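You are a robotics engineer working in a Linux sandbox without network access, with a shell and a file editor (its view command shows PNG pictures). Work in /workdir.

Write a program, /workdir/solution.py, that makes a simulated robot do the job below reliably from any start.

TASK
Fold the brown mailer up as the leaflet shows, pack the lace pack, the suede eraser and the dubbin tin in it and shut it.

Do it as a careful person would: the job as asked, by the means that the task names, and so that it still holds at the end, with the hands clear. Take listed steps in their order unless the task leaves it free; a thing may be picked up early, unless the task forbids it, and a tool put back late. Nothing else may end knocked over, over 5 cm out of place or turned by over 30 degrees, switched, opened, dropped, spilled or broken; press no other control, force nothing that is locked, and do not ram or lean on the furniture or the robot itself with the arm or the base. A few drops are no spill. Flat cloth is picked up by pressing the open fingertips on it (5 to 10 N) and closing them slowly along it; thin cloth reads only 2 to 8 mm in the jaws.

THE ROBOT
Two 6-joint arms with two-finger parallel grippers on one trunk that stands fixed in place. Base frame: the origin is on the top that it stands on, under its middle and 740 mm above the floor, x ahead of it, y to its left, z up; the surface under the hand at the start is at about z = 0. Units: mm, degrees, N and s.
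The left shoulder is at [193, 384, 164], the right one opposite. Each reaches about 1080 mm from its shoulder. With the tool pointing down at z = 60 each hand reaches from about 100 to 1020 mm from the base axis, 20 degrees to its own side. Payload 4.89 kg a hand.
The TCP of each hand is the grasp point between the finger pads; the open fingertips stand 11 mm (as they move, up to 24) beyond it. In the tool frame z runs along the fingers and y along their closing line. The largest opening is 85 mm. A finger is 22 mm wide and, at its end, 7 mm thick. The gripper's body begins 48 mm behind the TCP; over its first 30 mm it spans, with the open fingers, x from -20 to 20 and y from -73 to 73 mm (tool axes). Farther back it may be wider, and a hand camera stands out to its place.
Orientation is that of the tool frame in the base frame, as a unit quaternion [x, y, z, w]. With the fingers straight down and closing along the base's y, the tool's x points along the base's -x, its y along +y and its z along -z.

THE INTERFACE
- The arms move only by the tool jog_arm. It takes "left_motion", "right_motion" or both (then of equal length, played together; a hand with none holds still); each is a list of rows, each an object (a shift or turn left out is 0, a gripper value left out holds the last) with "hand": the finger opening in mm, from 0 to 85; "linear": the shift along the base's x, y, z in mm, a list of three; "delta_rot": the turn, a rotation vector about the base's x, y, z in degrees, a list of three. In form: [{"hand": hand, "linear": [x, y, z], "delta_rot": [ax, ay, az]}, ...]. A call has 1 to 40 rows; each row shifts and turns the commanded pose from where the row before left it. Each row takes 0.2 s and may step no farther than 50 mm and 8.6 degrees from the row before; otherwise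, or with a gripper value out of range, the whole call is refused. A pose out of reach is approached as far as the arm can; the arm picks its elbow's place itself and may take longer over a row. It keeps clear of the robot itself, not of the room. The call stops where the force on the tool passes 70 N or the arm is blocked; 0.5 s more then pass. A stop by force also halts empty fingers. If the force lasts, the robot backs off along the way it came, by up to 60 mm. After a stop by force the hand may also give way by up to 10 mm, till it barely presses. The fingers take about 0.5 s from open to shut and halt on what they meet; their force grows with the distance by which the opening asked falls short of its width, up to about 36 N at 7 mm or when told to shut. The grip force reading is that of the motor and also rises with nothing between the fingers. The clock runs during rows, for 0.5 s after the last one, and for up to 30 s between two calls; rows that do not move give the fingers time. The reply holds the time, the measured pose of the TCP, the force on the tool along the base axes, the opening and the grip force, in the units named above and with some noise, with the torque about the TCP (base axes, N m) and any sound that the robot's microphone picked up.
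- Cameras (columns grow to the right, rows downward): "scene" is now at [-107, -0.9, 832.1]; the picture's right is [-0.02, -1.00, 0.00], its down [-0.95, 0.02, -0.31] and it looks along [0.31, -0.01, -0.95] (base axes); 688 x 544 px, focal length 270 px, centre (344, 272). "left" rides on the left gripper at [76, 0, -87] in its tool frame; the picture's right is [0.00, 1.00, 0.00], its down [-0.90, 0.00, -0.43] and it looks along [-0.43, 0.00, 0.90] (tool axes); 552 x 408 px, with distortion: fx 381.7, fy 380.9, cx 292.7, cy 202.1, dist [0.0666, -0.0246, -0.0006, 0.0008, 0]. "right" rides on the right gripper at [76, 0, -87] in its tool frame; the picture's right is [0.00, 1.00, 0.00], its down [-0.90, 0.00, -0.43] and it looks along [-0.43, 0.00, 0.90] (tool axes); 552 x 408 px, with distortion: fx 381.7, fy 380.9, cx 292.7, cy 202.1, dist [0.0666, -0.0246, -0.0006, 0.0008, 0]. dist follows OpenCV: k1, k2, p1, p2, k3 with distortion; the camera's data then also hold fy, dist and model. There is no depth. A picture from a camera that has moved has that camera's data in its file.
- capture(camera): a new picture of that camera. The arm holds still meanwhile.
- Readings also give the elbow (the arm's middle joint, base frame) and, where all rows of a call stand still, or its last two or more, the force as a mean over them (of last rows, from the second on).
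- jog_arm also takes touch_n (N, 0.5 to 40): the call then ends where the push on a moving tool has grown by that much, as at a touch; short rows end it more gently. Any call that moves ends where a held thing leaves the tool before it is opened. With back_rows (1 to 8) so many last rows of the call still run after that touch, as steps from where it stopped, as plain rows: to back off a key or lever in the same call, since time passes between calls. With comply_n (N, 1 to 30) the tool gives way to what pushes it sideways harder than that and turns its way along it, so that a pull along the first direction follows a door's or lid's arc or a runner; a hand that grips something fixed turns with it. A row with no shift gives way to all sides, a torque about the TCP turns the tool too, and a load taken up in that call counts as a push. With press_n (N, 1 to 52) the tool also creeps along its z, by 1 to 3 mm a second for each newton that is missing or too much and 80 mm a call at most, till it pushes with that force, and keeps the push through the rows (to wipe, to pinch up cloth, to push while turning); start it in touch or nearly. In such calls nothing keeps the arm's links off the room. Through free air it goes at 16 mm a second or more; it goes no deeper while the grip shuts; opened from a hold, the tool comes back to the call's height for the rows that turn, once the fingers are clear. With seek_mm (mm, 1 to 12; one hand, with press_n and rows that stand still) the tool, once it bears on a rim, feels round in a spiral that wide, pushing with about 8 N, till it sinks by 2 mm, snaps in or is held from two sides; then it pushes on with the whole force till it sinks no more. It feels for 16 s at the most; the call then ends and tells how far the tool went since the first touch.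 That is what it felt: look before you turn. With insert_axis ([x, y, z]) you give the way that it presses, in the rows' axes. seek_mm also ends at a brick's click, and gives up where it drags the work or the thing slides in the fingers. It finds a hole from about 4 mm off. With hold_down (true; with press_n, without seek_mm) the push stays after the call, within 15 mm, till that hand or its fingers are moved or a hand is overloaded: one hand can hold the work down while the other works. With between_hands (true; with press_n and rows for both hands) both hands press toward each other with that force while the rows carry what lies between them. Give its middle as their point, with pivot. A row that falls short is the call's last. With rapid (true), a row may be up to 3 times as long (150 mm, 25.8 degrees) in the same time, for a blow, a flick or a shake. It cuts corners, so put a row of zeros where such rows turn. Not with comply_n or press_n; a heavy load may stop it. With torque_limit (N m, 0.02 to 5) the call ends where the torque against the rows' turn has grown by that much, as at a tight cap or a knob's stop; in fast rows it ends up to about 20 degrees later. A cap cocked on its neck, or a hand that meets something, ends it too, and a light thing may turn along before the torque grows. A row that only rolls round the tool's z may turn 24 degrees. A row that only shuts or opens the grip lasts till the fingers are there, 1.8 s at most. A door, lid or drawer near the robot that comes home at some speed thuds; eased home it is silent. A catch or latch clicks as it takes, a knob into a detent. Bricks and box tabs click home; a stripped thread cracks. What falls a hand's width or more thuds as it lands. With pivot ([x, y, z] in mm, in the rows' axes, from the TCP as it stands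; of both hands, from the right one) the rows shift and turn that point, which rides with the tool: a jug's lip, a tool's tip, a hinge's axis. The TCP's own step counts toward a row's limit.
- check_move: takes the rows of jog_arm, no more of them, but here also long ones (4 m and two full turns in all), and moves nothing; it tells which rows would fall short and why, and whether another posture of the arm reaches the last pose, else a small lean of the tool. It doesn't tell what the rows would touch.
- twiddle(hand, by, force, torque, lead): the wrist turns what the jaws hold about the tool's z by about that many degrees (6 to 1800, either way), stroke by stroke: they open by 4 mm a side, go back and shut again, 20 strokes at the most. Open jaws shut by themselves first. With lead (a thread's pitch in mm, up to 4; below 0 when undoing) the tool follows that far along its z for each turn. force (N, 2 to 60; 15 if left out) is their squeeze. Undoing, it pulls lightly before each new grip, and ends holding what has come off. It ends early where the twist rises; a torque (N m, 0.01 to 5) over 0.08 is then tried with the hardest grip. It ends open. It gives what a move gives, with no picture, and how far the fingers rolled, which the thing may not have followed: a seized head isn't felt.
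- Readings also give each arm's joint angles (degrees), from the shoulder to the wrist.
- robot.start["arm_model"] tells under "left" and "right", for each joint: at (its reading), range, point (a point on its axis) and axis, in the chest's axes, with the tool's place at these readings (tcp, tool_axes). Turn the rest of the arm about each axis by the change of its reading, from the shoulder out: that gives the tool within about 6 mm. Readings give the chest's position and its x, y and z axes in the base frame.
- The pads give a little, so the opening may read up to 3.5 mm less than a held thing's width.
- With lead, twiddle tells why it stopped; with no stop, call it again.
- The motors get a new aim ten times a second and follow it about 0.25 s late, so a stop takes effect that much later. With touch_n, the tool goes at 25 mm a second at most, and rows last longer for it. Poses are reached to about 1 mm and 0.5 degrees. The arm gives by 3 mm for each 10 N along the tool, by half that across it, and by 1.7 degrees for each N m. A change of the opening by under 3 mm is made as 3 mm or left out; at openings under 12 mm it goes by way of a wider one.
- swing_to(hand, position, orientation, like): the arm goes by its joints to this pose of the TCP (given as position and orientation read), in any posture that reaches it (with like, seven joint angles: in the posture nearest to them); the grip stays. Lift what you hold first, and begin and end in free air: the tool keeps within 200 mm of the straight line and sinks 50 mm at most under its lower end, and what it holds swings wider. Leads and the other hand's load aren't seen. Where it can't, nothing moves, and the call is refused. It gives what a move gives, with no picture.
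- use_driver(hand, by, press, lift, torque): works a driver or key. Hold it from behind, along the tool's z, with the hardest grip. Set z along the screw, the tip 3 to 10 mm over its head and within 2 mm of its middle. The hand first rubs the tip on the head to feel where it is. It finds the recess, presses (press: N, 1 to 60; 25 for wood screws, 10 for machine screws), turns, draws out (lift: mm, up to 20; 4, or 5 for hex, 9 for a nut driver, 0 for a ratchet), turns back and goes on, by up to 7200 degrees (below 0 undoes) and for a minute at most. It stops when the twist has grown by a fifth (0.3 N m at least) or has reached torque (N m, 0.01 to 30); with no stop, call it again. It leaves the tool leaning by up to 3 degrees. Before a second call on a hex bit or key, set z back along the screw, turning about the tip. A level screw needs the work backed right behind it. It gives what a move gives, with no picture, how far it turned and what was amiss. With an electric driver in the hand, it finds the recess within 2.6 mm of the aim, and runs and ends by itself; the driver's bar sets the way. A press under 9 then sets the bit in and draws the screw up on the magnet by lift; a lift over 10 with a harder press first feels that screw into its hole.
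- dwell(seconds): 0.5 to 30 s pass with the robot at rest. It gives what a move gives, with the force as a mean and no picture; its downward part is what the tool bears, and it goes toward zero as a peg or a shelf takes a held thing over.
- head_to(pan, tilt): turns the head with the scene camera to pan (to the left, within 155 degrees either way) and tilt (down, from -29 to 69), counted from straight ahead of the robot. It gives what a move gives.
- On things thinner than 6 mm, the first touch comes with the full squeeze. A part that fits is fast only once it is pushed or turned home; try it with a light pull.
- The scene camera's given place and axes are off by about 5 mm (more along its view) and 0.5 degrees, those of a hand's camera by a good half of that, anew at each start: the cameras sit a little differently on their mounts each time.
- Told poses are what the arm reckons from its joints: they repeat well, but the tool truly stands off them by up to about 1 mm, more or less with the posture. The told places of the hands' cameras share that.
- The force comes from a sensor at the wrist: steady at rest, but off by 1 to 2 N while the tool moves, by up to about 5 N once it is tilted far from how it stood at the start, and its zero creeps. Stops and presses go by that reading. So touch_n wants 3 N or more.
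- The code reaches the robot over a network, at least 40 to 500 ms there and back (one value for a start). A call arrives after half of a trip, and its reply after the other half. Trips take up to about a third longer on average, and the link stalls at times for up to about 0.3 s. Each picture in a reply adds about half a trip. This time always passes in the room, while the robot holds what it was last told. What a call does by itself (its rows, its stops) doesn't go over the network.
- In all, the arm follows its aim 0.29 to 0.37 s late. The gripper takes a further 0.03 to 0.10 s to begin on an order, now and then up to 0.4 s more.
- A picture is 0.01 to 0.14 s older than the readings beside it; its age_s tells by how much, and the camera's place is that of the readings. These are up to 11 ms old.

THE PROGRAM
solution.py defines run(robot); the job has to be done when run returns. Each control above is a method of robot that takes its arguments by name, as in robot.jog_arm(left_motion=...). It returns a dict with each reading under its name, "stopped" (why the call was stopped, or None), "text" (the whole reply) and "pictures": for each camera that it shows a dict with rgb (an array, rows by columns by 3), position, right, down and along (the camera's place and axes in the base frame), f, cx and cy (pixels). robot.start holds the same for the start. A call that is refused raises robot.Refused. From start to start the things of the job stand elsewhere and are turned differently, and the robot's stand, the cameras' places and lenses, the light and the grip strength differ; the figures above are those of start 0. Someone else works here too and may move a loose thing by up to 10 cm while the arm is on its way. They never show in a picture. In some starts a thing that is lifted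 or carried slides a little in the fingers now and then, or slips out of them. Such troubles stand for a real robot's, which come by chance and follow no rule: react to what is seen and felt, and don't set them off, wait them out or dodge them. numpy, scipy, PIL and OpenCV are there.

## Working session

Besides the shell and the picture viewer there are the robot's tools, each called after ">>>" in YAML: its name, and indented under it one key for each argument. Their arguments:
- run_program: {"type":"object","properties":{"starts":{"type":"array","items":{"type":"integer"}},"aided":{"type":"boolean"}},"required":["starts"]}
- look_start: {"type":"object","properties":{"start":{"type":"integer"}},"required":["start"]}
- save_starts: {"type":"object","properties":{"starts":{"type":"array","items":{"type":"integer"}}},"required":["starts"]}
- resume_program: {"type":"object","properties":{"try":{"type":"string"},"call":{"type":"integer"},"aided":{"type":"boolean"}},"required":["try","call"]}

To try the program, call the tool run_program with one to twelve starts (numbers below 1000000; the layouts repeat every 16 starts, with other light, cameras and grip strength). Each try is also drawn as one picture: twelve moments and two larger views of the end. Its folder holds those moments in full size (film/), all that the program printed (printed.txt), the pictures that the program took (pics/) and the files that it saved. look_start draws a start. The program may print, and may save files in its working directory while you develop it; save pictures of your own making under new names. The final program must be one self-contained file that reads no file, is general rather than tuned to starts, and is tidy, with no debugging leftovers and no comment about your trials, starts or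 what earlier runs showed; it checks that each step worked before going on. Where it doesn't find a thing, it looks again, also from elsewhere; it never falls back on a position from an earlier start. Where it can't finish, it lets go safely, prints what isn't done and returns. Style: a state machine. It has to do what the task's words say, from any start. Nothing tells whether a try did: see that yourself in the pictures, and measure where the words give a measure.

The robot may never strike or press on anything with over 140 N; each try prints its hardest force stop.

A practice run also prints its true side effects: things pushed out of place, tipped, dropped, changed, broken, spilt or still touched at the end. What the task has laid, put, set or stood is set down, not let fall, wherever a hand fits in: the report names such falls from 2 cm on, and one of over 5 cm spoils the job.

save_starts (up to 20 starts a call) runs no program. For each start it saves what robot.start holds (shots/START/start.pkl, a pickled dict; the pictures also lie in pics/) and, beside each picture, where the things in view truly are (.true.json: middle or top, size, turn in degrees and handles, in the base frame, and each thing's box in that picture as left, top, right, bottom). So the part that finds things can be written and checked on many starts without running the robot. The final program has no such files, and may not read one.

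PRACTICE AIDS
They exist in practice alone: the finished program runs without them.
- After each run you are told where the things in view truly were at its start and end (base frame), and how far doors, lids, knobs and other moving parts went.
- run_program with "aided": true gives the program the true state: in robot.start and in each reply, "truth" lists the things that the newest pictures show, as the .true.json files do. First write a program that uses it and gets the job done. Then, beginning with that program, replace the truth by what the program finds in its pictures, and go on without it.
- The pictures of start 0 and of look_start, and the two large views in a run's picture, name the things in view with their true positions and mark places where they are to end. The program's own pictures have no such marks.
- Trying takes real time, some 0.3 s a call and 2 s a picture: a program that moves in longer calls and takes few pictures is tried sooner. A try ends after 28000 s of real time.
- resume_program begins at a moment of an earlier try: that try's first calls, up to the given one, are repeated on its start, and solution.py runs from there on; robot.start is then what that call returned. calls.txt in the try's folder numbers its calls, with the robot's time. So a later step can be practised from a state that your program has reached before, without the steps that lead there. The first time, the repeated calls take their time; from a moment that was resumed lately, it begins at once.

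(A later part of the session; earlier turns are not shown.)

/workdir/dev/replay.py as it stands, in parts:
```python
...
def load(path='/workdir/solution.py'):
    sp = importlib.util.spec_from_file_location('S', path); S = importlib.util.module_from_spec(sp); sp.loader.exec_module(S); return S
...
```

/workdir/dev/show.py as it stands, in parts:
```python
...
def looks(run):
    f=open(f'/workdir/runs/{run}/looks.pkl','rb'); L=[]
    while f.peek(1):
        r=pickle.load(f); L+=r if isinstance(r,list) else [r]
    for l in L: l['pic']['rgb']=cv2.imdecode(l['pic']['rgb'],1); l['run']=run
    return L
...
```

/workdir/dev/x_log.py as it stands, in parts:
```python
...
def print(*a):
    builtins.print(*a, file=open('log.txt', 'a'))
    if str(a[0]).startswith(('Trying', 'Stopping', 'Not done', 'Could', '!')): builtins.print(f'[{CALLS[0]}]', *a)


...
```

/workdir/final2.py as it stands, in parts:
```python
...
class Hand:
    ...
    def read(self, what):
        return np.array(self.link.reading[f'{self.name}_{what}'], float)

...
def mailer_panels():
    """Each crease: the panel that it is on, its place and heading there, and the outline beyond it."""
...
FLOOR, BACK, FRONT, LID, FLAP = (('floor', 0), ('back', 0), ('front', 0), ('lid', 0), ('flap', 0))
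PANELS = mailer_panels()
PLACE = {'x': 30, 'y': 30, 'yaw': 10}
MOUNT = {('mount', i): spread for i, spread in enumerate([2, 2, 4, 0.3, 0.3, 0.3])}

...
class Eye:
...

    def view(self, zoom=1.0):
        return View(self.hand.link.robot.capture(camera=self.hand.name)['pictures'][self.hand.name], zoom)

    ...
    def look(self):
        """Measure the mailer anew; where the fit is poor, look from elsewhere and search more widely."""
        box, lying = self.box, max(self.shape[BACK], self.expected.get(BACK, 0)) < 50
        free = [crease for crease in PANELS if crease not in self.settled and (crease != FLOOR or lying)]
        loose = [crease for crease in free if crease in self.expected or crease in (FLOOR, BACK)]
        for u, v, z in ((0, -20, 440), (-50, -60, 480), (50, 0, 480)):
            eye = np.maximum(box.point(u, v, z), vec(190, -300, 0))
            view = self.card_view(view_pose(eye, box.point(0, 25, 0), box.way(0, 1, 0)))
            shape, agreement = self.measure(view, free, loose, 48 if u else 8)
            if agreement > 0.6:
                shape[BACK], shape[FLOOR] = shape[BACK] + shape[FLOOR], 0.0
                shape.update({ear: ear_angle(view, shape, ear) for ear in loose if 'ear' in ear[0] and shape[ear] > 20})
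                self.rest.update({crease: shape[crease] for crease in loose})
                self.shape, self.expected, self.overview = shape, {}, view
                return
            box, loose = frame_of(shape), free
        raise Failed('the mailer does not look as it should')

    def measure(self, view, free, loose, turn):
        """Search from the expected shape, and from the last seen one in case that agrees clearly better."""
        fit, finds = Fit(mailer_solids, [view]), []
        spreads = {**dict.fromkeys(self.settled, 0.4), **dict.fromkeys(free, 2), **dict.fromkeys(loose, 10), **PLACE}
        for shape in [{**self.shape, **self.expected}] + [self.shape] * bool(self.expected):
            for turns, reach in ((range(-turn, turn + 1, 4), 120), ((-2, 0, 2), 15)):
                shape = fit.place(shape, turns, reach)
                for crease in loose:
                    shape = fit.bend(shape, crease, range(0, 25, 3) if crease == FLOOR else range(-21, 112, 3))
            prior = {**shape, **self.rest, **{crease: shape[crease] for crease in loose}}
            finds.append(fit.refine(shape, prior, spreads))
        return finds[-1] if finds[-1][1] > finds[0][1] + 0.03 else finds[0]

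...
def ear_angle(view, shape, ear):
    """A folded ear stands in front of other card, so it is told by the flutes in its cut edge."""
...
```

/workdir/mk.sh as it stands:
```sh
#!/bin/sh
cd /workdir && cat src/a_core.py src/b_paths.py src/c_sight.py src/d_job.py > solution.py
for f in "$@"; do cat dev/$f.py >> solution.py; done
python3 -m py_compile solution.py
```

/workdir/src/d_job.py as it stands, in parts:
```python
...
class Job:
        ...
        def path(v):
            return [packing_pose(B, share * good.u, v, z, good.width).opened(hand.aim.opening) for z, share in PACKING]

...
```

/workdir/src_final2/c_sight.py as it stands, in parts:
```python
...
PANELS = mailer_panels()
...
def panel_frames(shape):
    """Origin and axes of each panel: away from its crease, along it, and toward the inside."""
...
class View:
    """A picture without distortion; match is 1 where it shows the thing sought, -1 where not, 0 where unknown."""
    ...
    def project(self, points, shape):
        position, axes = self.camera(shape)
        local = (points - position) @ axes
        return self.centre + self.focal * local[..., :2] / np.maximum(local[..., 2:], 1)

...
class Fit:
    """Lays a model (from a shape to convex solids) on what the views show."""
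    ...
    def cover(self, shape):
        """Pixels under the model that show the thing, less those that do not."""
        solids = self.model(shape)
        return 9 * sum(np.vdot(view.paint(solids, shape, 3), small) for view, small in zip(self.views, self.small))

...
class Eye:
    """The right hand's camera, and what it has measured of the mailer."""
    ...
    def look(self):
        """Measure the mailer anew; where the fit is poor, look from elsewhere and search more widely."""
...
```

```bash
cd /workdir && cat > tmp/e1.py <<'E'
import zlib, sys; sys.path.append('/workdir/dev')
import pickle, cv2, numpy as np
from replay import load
from PIL import Image
def recs(run):
    f=open(f'/workdir/runs/{run}/looks.pkl','rb'); out=[]
    while True:
        try: out.append(pickle.load(f))
        except EOFError: return out
def view_of(S,r):
    pic=dict(r['pic']); pic['rgb']=cv2.imdecode(pic['rgb'],1)
    class H:
        def reach(self,*a): pass
    e=S.Eye(H()); vars(e).update({k:(v.copy() if hasattr(v,'copy') else v) for k,v in r['eye'].items()})
    e.view=lambda zoom=1.0: S.View(pic,zoom)
    return e,pic
if __name__=='__main__':
    import subprocess; subprocess.run('cat src/a_core.py src/b_paths.py src/c_sight.py src/d_job.py > tmp/plain.py',shell=True)
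    S=load('/workdir/tmp/plain.py'); ims=[]
    for run in ('079_start238','079_start225'):
        r=recs(run)[-1]; e,pic=view_of(S,r); 
        bend=S.Fit.bend
        def spy(self,shape,crease,angles):
            o=bend(self,shape,crease,angles)
            if crease==('back ear',-1):
                c0=self.cover(shape); print('  from',round(shape[crease]),'BW',round(shape[S.BACK],1),'->',o[crease],[(a,int(self.cover({**shape,crease:a})-c0)) for a in range(-21,112,12)])
            return o
        S.Fit.bend=spy; e.look(); S.Fit.bend=bend
        print(run,{k:round(float(v)) for k,v in e.shape.items() if abs(v)>3})
        v=e.overview
        und=cv2.undistort(pic['rgb'],np.array([[pic['f'],0,pic['cx']],[0,pic['fy'],pic['cy']],[0,0,1]]),np.array(pic['dist']))
        Z=3; big=cv2.resize(und,None,None,Z,Z,cv2.INTER_CUBIC); m=cv2.resize(np.uint8(np.dstack([v.match]*3)*127+128),None,None,Z,Z,cv2.INTER_NEAREST)
        for a,col in ((-17,(0,255,0)),(108,(255,0,0))):
            o,ax=S.panel_frames({**e.shape,('back ear',-1):a})[('back ear',-1)]
            q=v.project(o+S.PANELS['back ear',-1][3]@ax.T,e.shape)
            cv2.polylines(m,[cv2.convexHull(np.int32((q+.5)*Z))],True,col,1)
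        ims.append(np.hstack([big[450:1050,750:1450],m[450:1050,750:1450]]))
    Image.fromarray(np.vstack(ims)).save('tmp/c.png')
E
python3 tmp/e1.py
```

```text
  from -15 BW 84 -> 12 [(-21, 43), (-9, -63), (3, 22), (15, 137), (27, 95), (39, 72), (51, 31), (63, 15), (75, 0), (87, -31), (99, -52), (111, -78)]
  from 12 BW 84 -> 12 [(-21, -86), (-9, -193), (3, -106), (15, 7), (27, -33), (39, -56), (51, -98), (63, -114), (75, -129), (87, -161), (99, -182), (111, -208)]
  from 1 BW 87 -> -21 [(-21, 216), (-9, 49), (3, 15), (15, 149), (27, 146), (39, 147), (51, 142), (63, 144), (75, 129), (87, 124), (99, 103), (111, 95)]
  from -21 BW 87 -> -18 [(-21, 0), (-9, -97), (3, -185), (15, -125), (27, -131), (39, -117), (51, -113), (63, -113), (75, -135), (87, -134), (99, -165), (111, -180)]
079_start238 {'x': 198, 'y': -105, 'yaw': -86, ('back', 0): 86, ('back ear', -1): 108, ('back ear', 1): -17}
  from -15 BW 84 -> -15 [(-21, -103), (-9, -47), (3, -107), (15, -64), (27, -132), (39, -178), (51, -219), (63, -250), (75, -286), (87, -312), (99, -326), (111, -359)]
  from -15 BW 84 -> -15 [(-21, -118), (-9, -47), (3, -107), (15, -55), (27, -123), (39, -169), (51, -210), (63, -241), (75, -277), (87, -303), (99, -317), (111, -350)]
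  from 0 BW 84 -> -12 [(-21, -17), (-9, 38), (3, -22), (15, 30), (27, -42), (39, -84), (51, -125), (63, -155), (75, -170), (87, -208), (99, -231), (111, -265)]
  from -12 BW 84 -> -12 [(-21, -107), (-9, -51), (3, -112), (15, -59), (27, -133), (39, -174), (51, -215), (63, -245), (75, -260), (87, -298), (99, -321), (111, -355)]
079_start225 {'x': 196, 'y': -99, 'yaw': -85, ('back', 0): 83, ('back ear', -1): -13, ('back ear', 1): -13}
```

View /workdir/tmp/c.png

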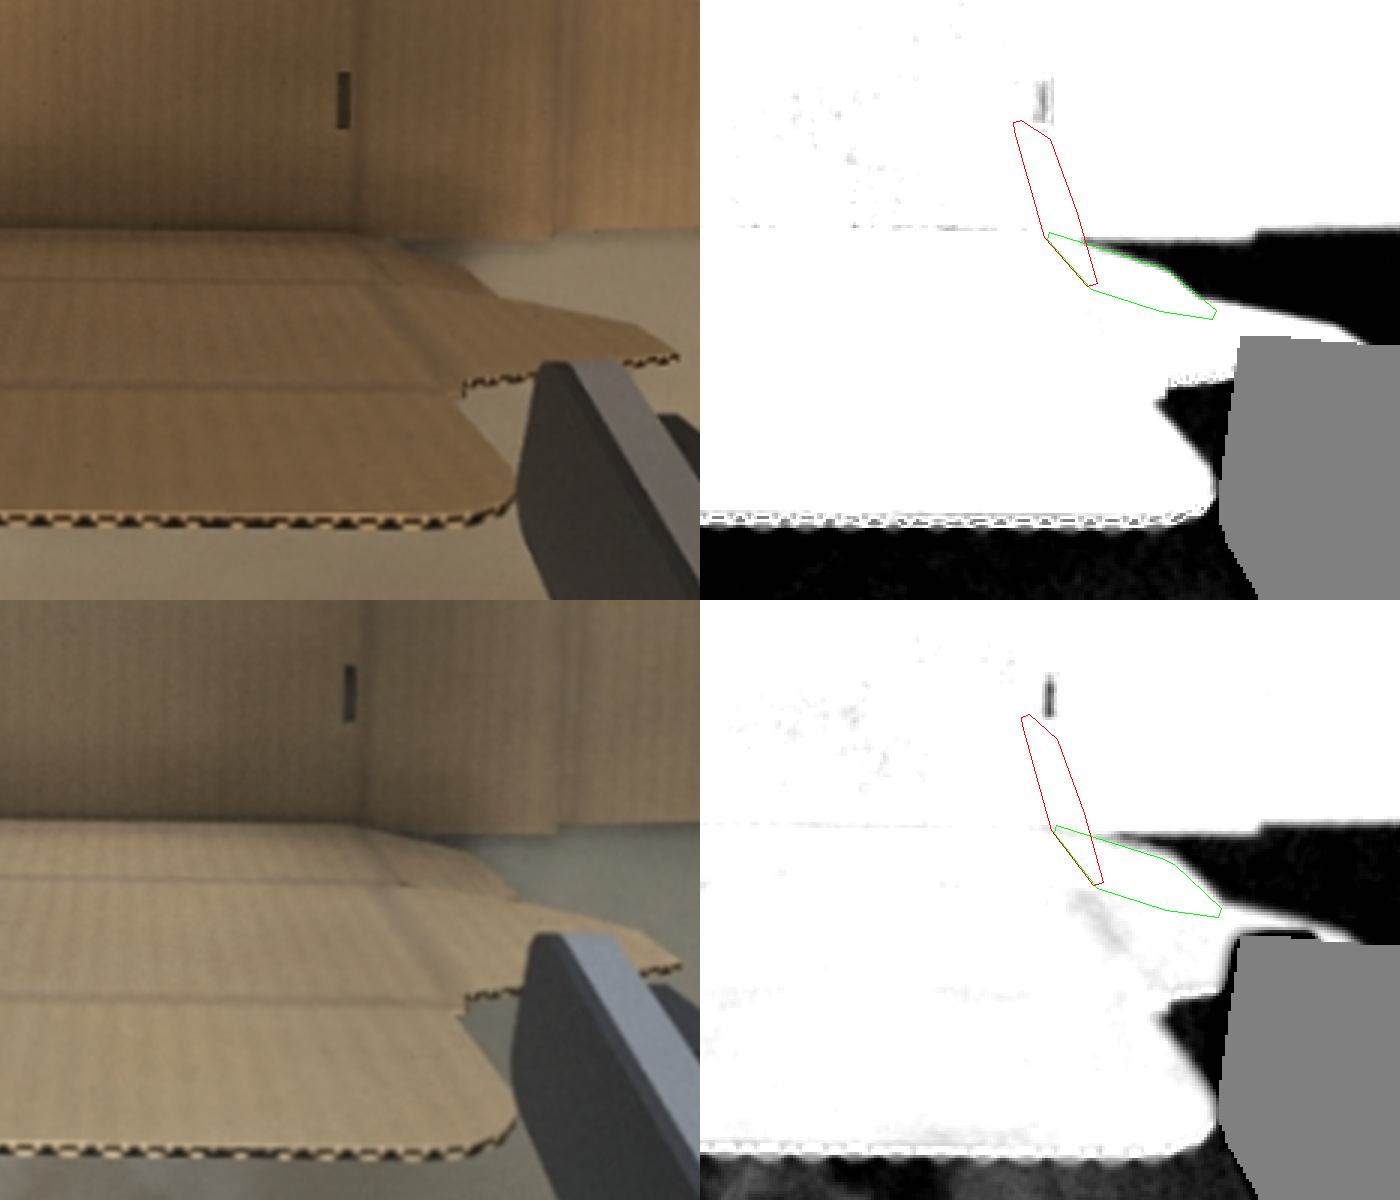

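```bash
cd /workdir && cp tmp/plain.py tmp/plain_old.py && python3 - <<'E'
def sub(f,a,b):
    s=open(f).read(); assert s.count(a)==1,(f,a,s.count(a)); open(f,'w').write(s.replace(a,b))
f='src/c_sight.py'
sub(f,'''    def view(self, zoom=1.0):
        return View(''','''    def worked(self, crease):
        """Whether a stroke has folded a crease inward, or was meant to."""
        return max(self.shape[crease], self.expected.get(crease, 0)) > 10

    def angles(self, crease):
        """The angles that a crease may have; an ear that has not been worked can only be bent back."""
        if crease == FLOOR:
            return range(0, 25, 3)
        return range(-21, 1 if crease in EARS and not self.worked(crease) else 112, 3)

    def view(self, zoom=1.0):
        return View(''')
sub(f,"shape = fit.bend(shape, crease, range(0, 25, 3) if crease == FLOOR else range(-21, 112, 3))","shape = fit.bend(shape, crease, self.angles(crease))")
sub(f,"""                shape.update({ear: ear_angle(view, shape, ear) for ear in loose if 'ear' in ear[0] and shape[ear] > 20})
""","""                folded = [ear for ear in EARS if ear in loose and self.worked(ear) and shape[ear] > 20]
                shape.update({ear: ear_angle(view, shape, ear) for ear in folded})
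""")
sub(f,"PANELS = mailer_panels()\n","PANELS = mailer_panels()\nEARS = [crease for crease in PANELS if crease[0].endswith('ear')]\n")
E
./mk.sh; diff final2.py solution.py; ls runs/*/looks.pkl | cut -d/ -f2 | cut -c1-3 | uniq -c | tail -15
cat > tmp/e2.py <<'E'
from e1 import *
import glob
N=load('/workdir/solution.py'); O=load('/workdir/tmp/plain_old.py')
runs=sorted(p.split('/')[-2] for k in ('061','065','079') for p in glob.glob(f'/workdir/runs/{k}_*/looks.pkl'))[int(sys.argv[1])::2]
for run in runs:
    out=[]
    for r in recs(run):
        if r['tag'] not in ('fold the back wall','fold the front wall'): continue
        res=[]
        for S in (O,N):
            e,_=view_of(S,r); e.look(); res.append(e.shape)
        w='back' if 'back' in r['tag'] else 'front'
        ks=[(w,0),(w+' ear',-1),(w+' ear',1)]
        d=max(abs(res[0][k]-res[1][k]) for k in res[0])
        out.append(f"{w} {[round(float(res[1][k])) for k in ks]}"+(f" OLD {[round(float(res[0][k])) for k in ks]}" if d>0.5 else ''))
    print(run,*out,flush=True)
E
cd tmp; (python3 e2.py 0 > o1.txt 2>&1 &); timeout 560 python3 e2.py 1 > o2.txt 2>&1; sleep 10; cat o1.txt o2.txt | sort
```

```text
309c309
< FLAT_PLACE = Frame(210, -115, -85)
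---
> FLAT_PLACE = Frame(200, -115, -85)
502a503
> EARS = [crease for crease in PANELS if crease[0].endswith('ear')]
710a712,721
>     def worked(self, crease):
>         """Whether a stroke has folded a crease inward, or was meant to."""
>         return max(self.shape[crease], self.expected.get(crease, 0)) > 10
> 
>     def angles(self, crease):
>         """The angles that a crease may have; an ear that has not been worked can only be bent back."""
>         if crease == FLOOR:
>             return range(0, 25, 3)
>         return range(-21, 1 if crease in EARS and not self.worked(crease) else 112, 3)
> 
756c767,768
<                 shape.update({ear: ear_angle(view, shape, ear) for ear in loose if 'ear' in ear[0] and shape[ear] > 20})
---
>                 folded = [ear for ear in EARS if ear in loose and self.worked(ear) and shape[ear] > 20]
>                 shape.update({ear: ear_angle(view, shape, ear) for ear in folded})
771c783
<                     shape = fit.bend(shape, crease, range(0, 25, 3) if crease == FLOOR else range(-21, 112, 3))
---
>                     shape = fit.bend(shape, crease, self.angles(crease))
882a895,898
>     def lid_raised(self):
>         """Whether a finger can hook the flap. The higher it stands, the farther that finger keeps from the leaflet."""
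>         return self.folded('back', 32 if self.attempts['raise the lid'] < 2 else 27)
> 
918c934
<             [State('raise the lid', self.raise_lid, lambda: self.folded('back', 27), 6),
---
>             [State('raise the lid', self.raise_lid, self.lid_raised, 6),
1047c1063
<         hand.reach(chain_hook_pose(B, angle).shifted(B.way(0, 18, 0)))
---
>         hand.reach(chain_hook_pose(B, angle).shifted(B.way(0, 15, 0)))
      1 055
      8 056
     12 057
     10 058
     12 059
     12 060
     12 061
      8 062
     12 065
      4 066
      6 069
      3 072
      2 074
      5 077
      8 079
061_start200 back [84, -14, -14] front [86, -17, -17]
061_start201 back [82, -11, -12] front [86, -18, -17]
061_start202 back [83, -14, -14] front [87, -19, -18]
061_start203 back [85, -16, -16] front [88, -21, -22]
061_start204 back [83, -14, -14] front [86, -16, -16]
061_start205 back [82, -13, -12] front [86, -16, -16]
061_start206 back [83, -13, -13] front [86, -15, -15]
061_start207 back [85, -17, -17] front [88, -21, -21]
061_start208 back [84, -14, -14] front [87, -18, -19]
061_start209 back [82, -13, -13] front [86, -16, -16]
061_start210 back [84, -16, -16] front [88, -21, -21]
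061_start211 back [82, -12, -12] front [86, -17, -16]
065_start212 back [83, -14, -13] front [86, -17, -16]
065_start213 back [84, -14, -13] front [87, -18, -18]
065_start214 back [84, -14, -14] front [87, -18, -18]
065_start215 back [82, -12, -12] front [86, -17, -16]
065_start216 back [84, -13, -14] front [87, -19, -19]
065_start217 back [82, -13, -13] front [86, -17, -17]
065_start218 back [84, -16, -16] front [88, -20, -20]
065_start219 back [84, -14, -15] front [88, -20, -20]
065_start220 back [83, -13, -12] front [86, -18, -17]
065_start221 back [82, -13, -12] front [86, -16, -16]
065_start222 back [83, -12, -12] front [85, -16, -16]
065_start223 back [84, -14, -14] front [86, -17, -16]
079_start225 back [83, -13, -13]
079_start231 back [84, -14, -13]
079_start235 back [84, -14, -14]
079_start236 back [85, -15, -16]
079_start237 back [84, -13, -14]
079_start238 back [86, -16, -17] OLD [86, 108, -17]
079_start240 back [83, -12, -13]
079_start243 back [85, -16, -16]
```

```bash
cd /workdir && ./mk.sh && cp solution.py final3.py && rm -rf src_final3 && cp -r src src_final3 && awk 'length>120' solution.py | wc -l && grep -n "open(\|pickle\|truth\|DEV" solution.py; ls runs | grep -c "start2[45][0-9]"; ls runs | grep "start24[89]\|start25"
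```

```text
0
10
```

>>> run_program:
  starts: [248,249,250,251,252,253,254,255,256,257,258,259]

```text
start 248: the program ran to its end; ended at 1167 s after 487 calls; force stops 0; side effects: none; picture: runs/080_start248/film.png
truly, at the start (base frame, mm): brown mailer middle [174.0, -50.0, 2.0], turned -82.0 degrees; lace pack middle [148.0, 282.0, 12.0], turned -91.0 degrees; brown mailer inside top [177.0, -50.0, 3.0], turned -82.0 degrees; suede eraser middle [92.0, 280.0, 12.0], turned -86.0 degrees; dubbin tin middle [24.0, 279.0, 13.0], turned -89.0 degrees; mailer leaflet middle [603.0, -6.0, 133.0], turned -97.0 degrees; brown mailer tuck flap middle [431.0, -14.0, 2.0], turned to -0.0 degrees (shut 90.0, open 0.0); brown mailer left lid wing middle [333.0, 78.0, 2.0], turned to 0.0 degrees (shut 90.0, open 0.0); brown mailer lid middle [348.0, -26.0, 2.0], turned to -0.0 degrees (shut 90.0, open 0.0); orange t-shirt middle [351.0, 300.0, 30.0], its own corners (two of the hem, then the upper outer ends) [[274.0, 321.0, 2.0], [340.0, 271.0, 4.0], [339.0, 214.0, 1.0], [296.0, 389.0, 1.0]], the middle of its top edge [450.0, 275.0, 9.0], 18% lying open; brown mailer right lid wing middle [362.0, -129.0, 2.0], turned to 0.0 degrees (shut 90.0, open 0.0); brown mailer left back ear middle [245.0, 69.0, 2.0], turned to 0.0 degrees (shut 90.0, open 0.0); brown mailer back wall middle [262.0, -38.0, 2.0], turned to -0.0 degrees (shut 90.0, open 0.0); brown mailer right back ear middle [275.0, -145.0, 2.0], turned to 0.0 degrees (shut 90.0, open 0.0); brown mailer left outer wall middle [156.0, 75.0, 2.0], turned to -0.0 degrees (shut 90.0, open 0.0); brown mailer left wall top middle [150.0, 115.0, 2.0], turned to 0.0 degrees (shut 90.0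, open 0.0)
truly, at the end (base frame, mm): orange t-shirt middle [351.0, 300.0, 30.0], its own corners (two of the hem, then the upper outer ends) [[274.0, 321.0, 2.0], [340.0, 271.0, 4.0], [339.0, 214.0, 1.0], [296.0, 389.0, 1.0]], the middle of its top edge [450.0, 275.0, 9.0], 18% lying open; brown mailer left wall top middle [307.0, 63.0, 76.0], turned to 91.3 degrees (shut 90.0, open 0.0); brown mailer left outer wall middle [306.0, 66.0, 39.0], turned to 89.6 degrees (shut 90.0, open 0.0); yellow t-shirt middle [317.0, -507.0, 30.0], its own corners (two of the hem, then the upper outer ends) [[283.0, -579.0, 2.0], [344.0, -522.0, 4.0], [400.0, -533.0, 1.0], [220.0, -545.0, 1.0]], the middle of its top edge [359.0, -414.0, 9.0], 18% lying open; brown mailer left inner wall middle [307.0, 59.0, 40.0], turned to 88.1 degrees (shut 90.0, open 0.0); brown mailer right wall top middle [329.0, -106.0, 76.0], turned to 92.1 degrees (shut 90.0, open 0.0); brown mailer lid middle [318.0, -21.0, 74.0], turned to 91.5 degrees (shut 90.0, open 0.0); brown mailer right outer wall middle [329.0, -109.0, 39.0], turned to 89.6 degrees (shut 90.0, open 0.0); brown mailer right lid wing middle [330.0, -98.0, 47.0], turned to 89.2 degrees (shut 90.0, open 0.0); brown mailer right inner wall middle [328.0, -102.0, 40.0], turned to 87.4 degrees (shut 90.0, open 0.0); brown mailer back wall middle [368.0, -15.0, 39.0], turned to 91.0 degrees (shut 90.0, open 0.0); brown mailer tuck flap middle [269.0, -28.0, 38.0], turned to 88.2 degrees (shut 90.0, open 0.0); brown mailer front wall middle [266.0, -28.0, 39.0], turned to 89.3 degrees (shut 90.0, open 0.0); folded blue t-shirt middle [571.0, -503.0, 31.0], turned -89.0 degrees; folded teal t-shirt middle [580.0, -498.0, 10.0], turned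 -91.0 degrees; goods tray middle [80.0, 280.0, 6.0], turned -89.0 degrees
truly, parts that move: brown mailer tuck flap turns from 90 (shut) to 0 (open) degrees: -0 at the start, -1.2 to 117.8 on the way, 88.2 at the end; brown mailer left lid wing turns from 90 (shut) to 0 (open) degrees: 0 at the start, 0 to 172 on the way, 89.3 at the end; brown mailer lid turns from 90 (shut) to 0 (open) degrees: -0 at the start, -16.9 to 91.5 on the way, 91.5 at the end; brown mailer right lid wing turns from 90 (shut) to 0 (open) degrees: 0 at the start, 0 to 172 on the way, 89.2 at the end; brown mailer left back ear turns from 90 (shut) to 0 (open) degrees: 0 at the start, -30 to 90 on the way, 89.5 at the end; brown mailer back wall turns from 90 (shut) to 0 (open) degrees: -0 at the start, -0 to 149.7 on the way, 91 at the end; brown mailer right back ear turns from 90 (shut) to 0 (open) degrees: 0 at the start, -30 to 164.7 on the way, 89.5 at the end; brown mailer left outer wall turns from 90 (shut) to 0 (open) degrees: -0 at the start, -0.2 to 90.3 on the way, 89.6 at the end

start 249: the program ran to its end; ended at 1248 s after 482 calls; force stops 1, the hardest at 70 N; side effects: none; picture: runs/080_start249/film.png
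truly, at the start (base frame, mm): brown mailer middle [150.0, -106.0, 2.0], turned -107.0 degrees; lace pack middle [159.0, 259.0, 12.0], turned -78.0 degrees; suede eraser middle [105.0, 246.0, 12.0], turned -73.0 degrees; dubbin tin middle [39.0, 229.0, 13.0], turned -76.0 degrees; door lever middle [664.0, 661.0, 281.0], turned to -0.0 degrees (shut 0.0, open 40.0); mailer leaflet middle [566.0, 18.0, 133.0], turned -85.0 degrees; brown mailer left lid wing middle [348.0, -55.0, 2.0], turned to 0.0 degrees (shut 90.0, open 0.0); brown mailer left back ear middle [265.0, -27.0, 2.0], turned to 0.0 degrees (shut 90.0, open 0.0); brown mailer left inner wall middle [209.0, 93.0, 2.0], turned to 0.0 degrees (shut 90.0, open 0.0); brown mailer left wall top middle [198.0, 54.0, 2.0], turned to 0.0 degrees (shut 90.0, open 0.0); orange t-shirt middle [351.0, 300.0, 30.0], its own corners (two of the hem, then the upper outer ends) [[274.0, 321.0, 2.0], [340.0, 271.0, 4.0], [339.0, 214.0, 1.0], [296.0, 389.0, 1.0]], the middle of its top edge [450.0, 275.0, 9.0], 18% lying open; brown mailer left outer wall middle [186.0, 15.0, 2.0], turned to -0.0 degrees (shut 90.0, open 0.0); brown mailer lid middle [319.0, -156.0, 2.0], turned to -0.0 degrees (shut 90.0, open 0.0); brown mailer tuck flap middle [400.0, -180.0, 2.0], turned to -0.0 degrees (shut 90.0, open 0.0); brown mailer back wall middle [236.0, -131.0, 2.0], turned to -0.0 degrees (shut 90.0, open 0.0); door middle [664.0, 950.0, 259.0], turned to 0.0 degrees (shut 0.0, open 100.0)
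truly, at the end (base frame, mm): orange t-shirt middle [351.0, 300.0, 30.0], its own corners (two of the hem, then the upper outer ends) [[274.0, 321.0, 2.0], [340.0, 271.0, 4.0], [339.0, 214.0, 1.0], [296.0, 389.0, 1.0]], the middle of its top edge [450.0, 275.0, 9.0], 18% lying open; brown mailer left outer wall middle [304.0, 69.0, 39.0], turned to 89.7 degrees (shut 90.0, open 0.0); yellow t-shirt middle [317.0, -507.0, 30.0], its own corners (two of the hem, then the upper outer ends) [[283.0, -579.0, 2.0], [343.0, -523.0, 4.0], [399.0, -533.0, 1.0], [220.0, -545.0, 1.0]], the middle of its top edge [359.0, -414.0, 9.0], 18% lying open; brown mailer right wall top middle [330.0, -103.0, 77.0], turned to 90.1 degrees (shut 90.0, open 0.0); brown mailer lid middle [318.0, -18.0, 74.0], turned to 91.5 degrees (shut 90.0, open 0.0); brown mailer right outer wall middle [331.0, -106.0, 39.0], turned to 89.6 degrees (shut 90.0, open 0.0); brown mailer right lid wing middle [332.0, -94.0, 47.0], turned to 89.2 degrees (shut 90.0, open 0.0); mailer leaflet middle [566.0, 18.0, 133.0], turned -85.0 degrees; brown mailer tuck flap middle [269.0, -26.0, 38.0], turned to 88.2 degrees (shut 90.0, open 0.0); brown mailer front wall middle [266.0, -26.0, 39.0], turned to 89.3 degrees (shut 90.0, open 0.0); folded blue t-shirt middle [571.0, -503.0, 31.0], turned -89.0 degrees; goods tray middle [93.0, 243.0, 6.0], turned -76.0 degrees; folded teal t-shirt middle [579.0, -498.0, 10.0], turned -91.0 degrees
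truly, parts that move: door lever turns from 0 (shut) to 40 (open) degrees: -0 at the start, -0 to -0 on the way, -0 at the end; brown mailer left lid wing turns from 90 (shut) to 0 (open) degrees: 0 at the start, 0 to 172 on the way, 90.1 at the end; brown mailer left back ear turns from 90 (shut) to 0 (open) degrees: 0 at the start, -32.9 to 90 on the way, 89.5 at the end; brown mailer left inner wall turns from 90 (shut) to 0 (open) degrees: 0 at the start, -0.1 to 103.1 on the way, 86.6 at the end; brown mailer left wall top turns from 90 (shut) to 0 (open) degrees: 0 at the start, -0.1 to 99.3 on the way, 92.8 at the end; brown mailer left outer wall turns from 90 (shut) to 0 (open) degrees: -0 at the start, -0.2 to 90.3 on the way, 89.7 at the end; brown mailer lid turns from 90 (shut) to 0 (open) degrees: -0 at the start, -16 to 91.5 on the way, 91.5 at the end; brown mailer tuck flap turns from 90 (shut) to 0 (open) degrees: -0 at the start, -1.2 to 118.6 on the way, 88.2 at the end
Trying to lift the lid off the table: a move stopped in row 3 (right hand): the force on the tool passed its limit at 70 N (the readings are from after the stop); the commanded pose is now the measured one.

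start 250: the program ran to its end; ended at 1298 s after 489 calls; force stops 0; side effects: none; picture: runs/080_start250/film.png
truly, at the start (base frame, mm): brown mailer middle [101.0, -147.0, 2.0], turned -99.0 degrees; lace pack middle [164.0, 253.0, 12.0], turned -97.0 degrees; brown mailer inside top [105.0, -148.0, 3.0], turned -99.0 degrees; suede eraser middle [109.0, 258.0, 12.0], turned -92.0 degrees; dubbin tin middle [41.0, 264.0, 13.0], turned -95.0 degrees; mailer leaflet middle [597.0, -6.0, 133.0], turned -84.0 degrees; orange t-shirt middle [351.0, 300.0, 30.0], its own corners (two of the hem, then the upper outer ends) [[274.0, 321.0, 2.0], [340.0, 271.0, 4.0], [339.0, 214.0, 1.0], [296.0, 389.0, 1.0]], the middle of its top edge [450.0, 275.0, 9.0], 18% lying open; brown mailer left lid wing middle [291.0, -73.0, 2.0], turned to 0.0 degrees (shut 90.0, open 0.0); door lever middle [664.0, 661.0, 281.0], turned to -0.0 degrees (shut 0.0, open 40.0); brown mailer tuck flap middle [358.0, -189.0, 2.0], turned to -0.0 degrees (shut 90.0, open 0.0); brown mailer left back ear middle [205.0, -55.0, 2.0], turned to 0.0 degrees (shut 90.0, open 0.0); door middle [664.0, 950.0, 259.0], turned to 0.0 degrees (shut 0.0, open 100.0); brown mailer lid middle [275.0, -176.0, 2.0], turned to -0.0 degrees (shut 90.0, open 0.0); brown mailer left inner wall middle [134.0, 57.0, 2.0], turned to 0.0 degrees (shut 90.0, open 0.0); brown mailer left wall top middle [128.0, 17.0, 2.0], turned to 0.0 degrees (shut 90.0, open 0.0); brown mailer left outer wall middle [121.0, -23.0, 2.0], turned to -0.0 degrees (shut 90.0, open 0.0)
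truly, at the end (base frame, mm): orange t-shirt middle [351.0, 300.0, 30.0], its own corners (two of the hem, then the upper outer ends) [[274.0, 321.0, 2.0], [340.0, 271.0, 4.0], [339.0, 214.0, 1.0], [296.0, 389.0, 1.0]], the middle of its top edge [450.0, 275.0, 9.0], 18% lying open; brown mailer left wall top middle [306.0, 64.0, 76.0], turned to 91.0 degrees (shut 90.0, open 0.0); brown mailer left outer wall middle [306.0, 67.0, 39.0], turned to 89.6 degrees (shut 90.0, open 0.0); yellow t-shirt middle [317.0, -507.0, 30.0], its own corners (two of the hem, then the upper outer ends) [[283.0, -579.0, 2.0], [343.0, -523.0, 4.0], [399.0, -533.0, 1.0], [220.0, -545.0, 1.0]], the middle of its top edge [359.0, -414.0, 9.0], 18% lying open; brown mailer left inner wall middle [307.0, 60.0, 40.0], turned to 88.4 degrees (shut 90.0, open 0.0); brown mailer right wall top middle [328.0, -105.0, 77.0], turned to 90.2 degrees (shut 90.0, open 0.0); brown mailer lid middle [318.0, -21.0, 74.0], turned to 91.5 degrees (shut 90.0, open 0.0); brown mailer right outer wall middle [329.0, -109.0, 39.0], turned to 89.6 degrees (shut 90.0, open 0.0); brown mailer right lid wing middle [330.0, -97.0, 47.0], turned to 89.8 degrees (shut 90.0, open 0.0); brown mailer right inner wall middle [328.0, -102.0, 40.0], turned to 89.3 degrees (shut 90.0, open 0.0); brown mailer tuck flap middle [269.0, -27.0, 38.0], turned to 88.2 degrees (shut 90.0, open 0.0); brown mailer front wall middle [266.0, -27.0, 39.0], turned to 89.3 degrees (shut 90.0, open 0.0); folded blue t-shirt middle [571.0, -503.0, 31.0], turned -89.0 degrees; goods tray middle [97.0, 259.0, 6.0], turned -95.0 degrees; folded teal t-shirt middle [579.0, -498.0, 10.0], turned -91.0 degrees; mailer leaflet middle [597.0, -6.0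, 133.0], turned -84.0 degrees
truly, parts that move: brown mailer left lid wing turns from 90 (shut) to 0 (open) degrees: 0 at the start, 0 to 172 on the way, 90.2 at the end; door lever turns from 0 (shut) to 40 (open) degrees: -0 at the start, -0 to -0 on the way, -0 at the end; brown mailer tuck flap turns from 90 (shut) to 0 (open) degrees: -0 at the start, -1.7 to 118.6 on the way, 88.2 at the end; brown mailer left back ear turns from 90 (shut) to 0 (open) degrees: 0 at the start, -33.2 to 90 on the way, 89.5 at the end; door turns from 0 (shut) to 100 (open) degrees: 0 at the start, 0 to 0 on the way, 0 at the end; brown mailer lid turns from 90 (shut) to 0 (open) degrees: -0 at the start, -16.1 to 91.5 on the way, 91.5 at the end; brown mailer left inner wall turns from 90 (shut) to 0 (open) degrees: 0 at the start, -0.1 to 99.1 on the way, 88.4 at the end; brown mailer left wall top turns from 90 (shut) to 0 (open) degrees: 0 at the start, 0 to 99.5 on the way, 91 at the end

start 251: the program ran to its end; ended at 1204 s after 468 calls; force stops 0; side effects: none; picture: runs/080_start251/film.png
truly, at the start (base frame, mm): brown mailer middle [130.0, -126.0, 2.0], turned -83.0 degrees; lace pack middle [156.0, 244.0, 12.0], turned -106.0 degrees; brown mailer inside top [134.0, -125.0, 3.0], turned -83.0 degrees; suede eraser middle [102.0, 258.0, 12.0], turned -101.0 degrees; dubbin tin middle [36.0, 274.0, 13.0], turned -104.0 degrees; mailer leaflet middle [532.0, -146.0, 133.0], turned -90.0 degrees; orange t-shirt middle [351.0, 300.0, 30.0], its own corners (two of the hem, then the upper outer ends) [[274.0, 321.0, 2.0], [340.0, 271.0, 4.0], [339.0, 214.0, 1.0], [296.0, 389.0, 1.0]], the middle of its top edge [450.0, 275.0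, 9.0], 18% lying open; brown mailer tuck flap middle [388.0, -94.0, 2.0], turned to -0.0 degrees (shut 90.0, open 0.0); brown mailer left lid wing middle [291.0, -1.0, 2.0], turned to 0.0 degrees (shut 90.0, open 0.0); brown mailer lid middle [305.0, -104.0, 2.0], turned to -0.0 degrees (shut 90.0, open 0.0); brown mailer right lid wing middle [317.0, -208.0, 2.0], turned to 0.0 degrees (shut 90.0, open 0.0); brown mailer left back ear middle [203.0, -8.0, 2.0], turned to 0.0 degrees (shut 90.0, open 0.0); brown mailer back wall middle [218.0, -115.0, 2.0], turned to -0.0 degrees (shut 90.0, open 0.0)
truly, at the end (base frame, mm): orange t-shirt middle [351.0, 300.0, 30.0], its own corners (two of the hem, then the upper outer ends) [[274.0, 321.0, 2.0], [340.0, 271.0, 4.0], [339.0, 214.0, 1.0], [296.0, 389.0, 1.0]], the middle of its top edge [450.0, 275.0, 9.0], 18% lying open; brown mailer left wall top middle [302.0, 64.0, 77.0], turned to 87.9 degrees (shut 90.0, open 0.0); brown mailer left outer wall middle [301.0, 67.0, 39.0], turned to 89.6 degrees (shut 90.0, open 0.0); brown mailer left inner wall middle [302.0, 60.0, 40.0], turned to 91.6 degrees (shut 90.0, open 0.0); yellow t-shirt middle [317.0, -507.0, 30.0], its own corners (two of the hem, then the upper outer ends) [[283.0, -579.0, 2.0], [343.0, -523.0, 4.0], [399.0, -533.0, 1.0], [220.0, -545.0, 1.0]], the middle of its top edge [359.0, -414.0, 9.0], 18% lying open; brown mailer right wall top middle [323.0, -105.0, 76.0], turned to 93.4 degrees (shut 90.0, open 0.0); mailer leaflet middle [532.0, -146.0, 133.0], turned -90.0 degrees; brown mailer lid middle [312.0, -21.0, 74.0], turned to 91.5 degrees (shut 90.0, open 0.0); brown mailer right outer wall middle [323.0, -109.0, 39.0], turned to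 89.7 degrees (shut 90.0, open 0.0); brown mailer right lid wing middle [324.0, -97.0, 47.0], turned to 90.1 degrees (shut 90.0, open 0.0); brown mailer right inner wall middle [322.0, -102.0, 40.0], turned to 86.1 degrees (shut 90.0, open 0.0); brown mailer back wall middle [363.0, -15.0, 39.0], turned to 91.0 degrees (shut 90.0, open 0.0); brown mailer tuck flap middle [264.0, -27.0, 38.0], turned to 88.2 degrees (shut 90.0, open 0.0); brown mailer front wall middle [261.0, -27.0, 39.0], turned to 89.3 degrees (shut 90.0, open 0.0); folded blue t-shirt middle [571.0, -503.0, 31.0], turned -89.0 degrees; goods tray middle [90.0, 261.0, 6.0], turned -104.0 degrees
truly, parts that move: brown mailer tuck flap turns from 90 (shut) to 0 (open) degrees: -0 at the start, -1.2 to 117.5 on the way, 88.2 at the end; brown mailer left lid wing turns from 90 (shut) to 0 (open) degrees: 0 at the start, 0 to 171.4 on the way, 89.3 at the end; brown mailer lid turns from 90 (shut) to 0 (open) degrees: -0 at the start, -16.6 to 91.5 on the way, 91.5 at the end; brown mailer right lid wing turns from 90 (shut) to 0 (open) degrees: 0 at the start, 0 to 172 on the way, 90.1 at the end; brown mailer left back ear turns from 90 (shut) to 0 (open) degrees: 0 at the start, -33.1 to 90 on the way, 89.5 at the end; brown mailer back wall turns from 90 (shut) to 0 (open) degrees: -0 at the start, -0 to 150.2 on the way, 91 at the end; brown mailer right back ear turns from 90 (shut) to 0 (open) degrees: 0 at the start, -33.1 to 167.6 on the way, 89.5 at the end; brown mailer left outer wall turns from 90 (shut) to 0 (open) degrees: -0 at the start, -0.2 to 90.3 on the way, 89.6 at the end

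start 252: the program ran to its end; ended at 1318 s after 495 calls; force stops 0; side effects: none; picture: runs/080_start252/film.png
truly, at the start (base frame, mm): brown mailer middle [170.0, -10.0, 2.0], turned -122.0 degrees; lace pack middle [163.0, 280.0, 12.0], turned -87.0 degrees; brown mailer inside top [174.0, -12.0, 3.0], turned -122.0 degrees; suede eraser middle [108.0, 275.0, 12.0], turned -82.0 degrees; mailer leaflet middle [597.0, -64.0, 133.0], turned -84.0 degrees; brown mailer left lid wing middle [374.0, -13.0, 2.0], turned to 0.0 degrees (shut 90.0, open 0.0); brown mailer left back ear middle [301.0, 36.0, 2.0], turned to 0.0 degrees (shut 90.0, open 0.0); brown mailer left inner wall middle [279.0, 166.0, 2.0], turned to 0.0 degrees (shut 90.0, open 0.0); brown mailer left wall top middle [258.0, 132.0, 2.0], turned to 0.0 degrees (shut 90.0, open 0.0); brown mailer lid middle [320.0, -103.0, 2.0], turned to -0.0 degrees (shut 90.0, open 0.0); brown mailer tuck flap middle [392.0, -147.0, 2.0], turned to -0.0 degrees (shut 90.0, open 0.0); orange t-shirt middle [351.0, 300.0, 30.0], its own corners (two of the hem, then the upper outer ends) [[274.0, 321.0, 2.0], [340.0, 271.0, 4.0], [339.0, 214.0, 1.0], [296.0, 389.0, 1.0]], the middle of its top edge [450.0, 275.0, 9.0], 18% lying open; brown mailer left outer wall middle [236.0, 97.0, 2.0], turned to -0.0 degrees (shut 90.0, open 0.0); brown mailer back wall middle [246.0, -57.0, 2.0], turned to -0.0 degrees (shut 90.0, open 0.0); door middle [664.0, 950.0, 259.0], turned to 0.0 degrees (shut 0.0, open 100.0); brown mailer left front ear middle [152.0, 128.0, 2.0], turned to -0.0 degrees (shut 90.0, open 0.0)
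truly, at the end (base frame, mm): orange t-shirt middle [351.0, 300.0, 30.0], its own corners (two of the hem, then the upper outer ends) [[274.0, 321.0, 2.0], [340.0, 271.0, 4.0], [339.0, 214.0, 1.0], [296.0, 389.0, 1.0]], the middle of its top edge [450.0, 275.0, 9.0], 18% lying open; yellow t-shirt middle [317.0, -507.0, 30.0], its own corners (two of the hem, then the upper outer ends) [[283.0, -579.0, 2.0], [344.0, -522.0, 4.0], [400.0, -533.0, 1.0], [220.0, -545.0, 1.0]], the middle of its top edge [359.0, -414.0, 9.0], 18% lying open; brown mailer right wall top middle [334.0, -103.0, 76.0], turned to 93.1 degrees (shut 90.0, open 0.0); brown mailer lid middle [322.0, -19.0, 74.0], turned to 91.5 degrees (shut 90.0, open 0.0); brown mailer right outer wall middle [335.0, -107.0, 39.0], turned to 89.7 degrees (shut 90.0, open 0.0); brown mailer right lid wing middle [336.0, -95.0, 47.0], turned to 89.8 degrees (shut 90.0, open 0.0); brown mailer front wall middle [270.0, -27.0, 39.0], turned to 89.3 degrees (shut 90.0, open 0.0); folded blue t-shirt middle [571.0, -503.0, 31.0], turned -89.0 degrees; goods tray middle [95.0, 274.0, 6.0], turned -85.0 degrees; folded teal t-shirt middle [580.0, -498.0, 10.0], turned -91.0 degrees; mailer leaflet middle [597.0, -64.0, 133.0], turned -84.0 degrees
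truly, parts that move: brown mailer left lid wing turns from 90 (shut) to 0 (open) degrees: 0 at the start, 0 to 172 on the way, 90.2 at the end; brown mailer left back ear turns from 90 (shut) to 0 (open) degrees: 0 at the start, -33.6 to 90 on the way, 89.5 at the end; brown mailer left inner wall turns from 90 (shut) to 0 (open) degrees: 0 at the start, 0 to 99.7 on the way, 89.1 at the end; brown mailer left wall top turns from 90 (shut) to 0 (open) degrees: 0 at the start, -0.1 to 99.1 on the way, 90.4 at the end; brown mailer lid turns from 90 (shut) to 0 (open) degrees: -0 at the start, -15.4 to 91.5 on the way, 91.5 at the end; brown mailer tuck flap turns from 90 (shut) to 0 (open) degrees: -0 at the start, -0.7 to 118.5 on the way, 88.2 at the end; brown mailer left outer wall turns from 90 (shut) to 0 (open) degrees: -0 at the start, -0.2 to 90.3 on the way, 89.6 at the end; brown mailer back wall turns from 90 (shut) to 0 (open) degrees: -0 at the start, -0 to 150.3 on the way, 91 at the end

start 253: the program ran to its end; ended at 1214 s after 477 calls; force stops 0; side effects: none; picture: runs/080_start253/film.png
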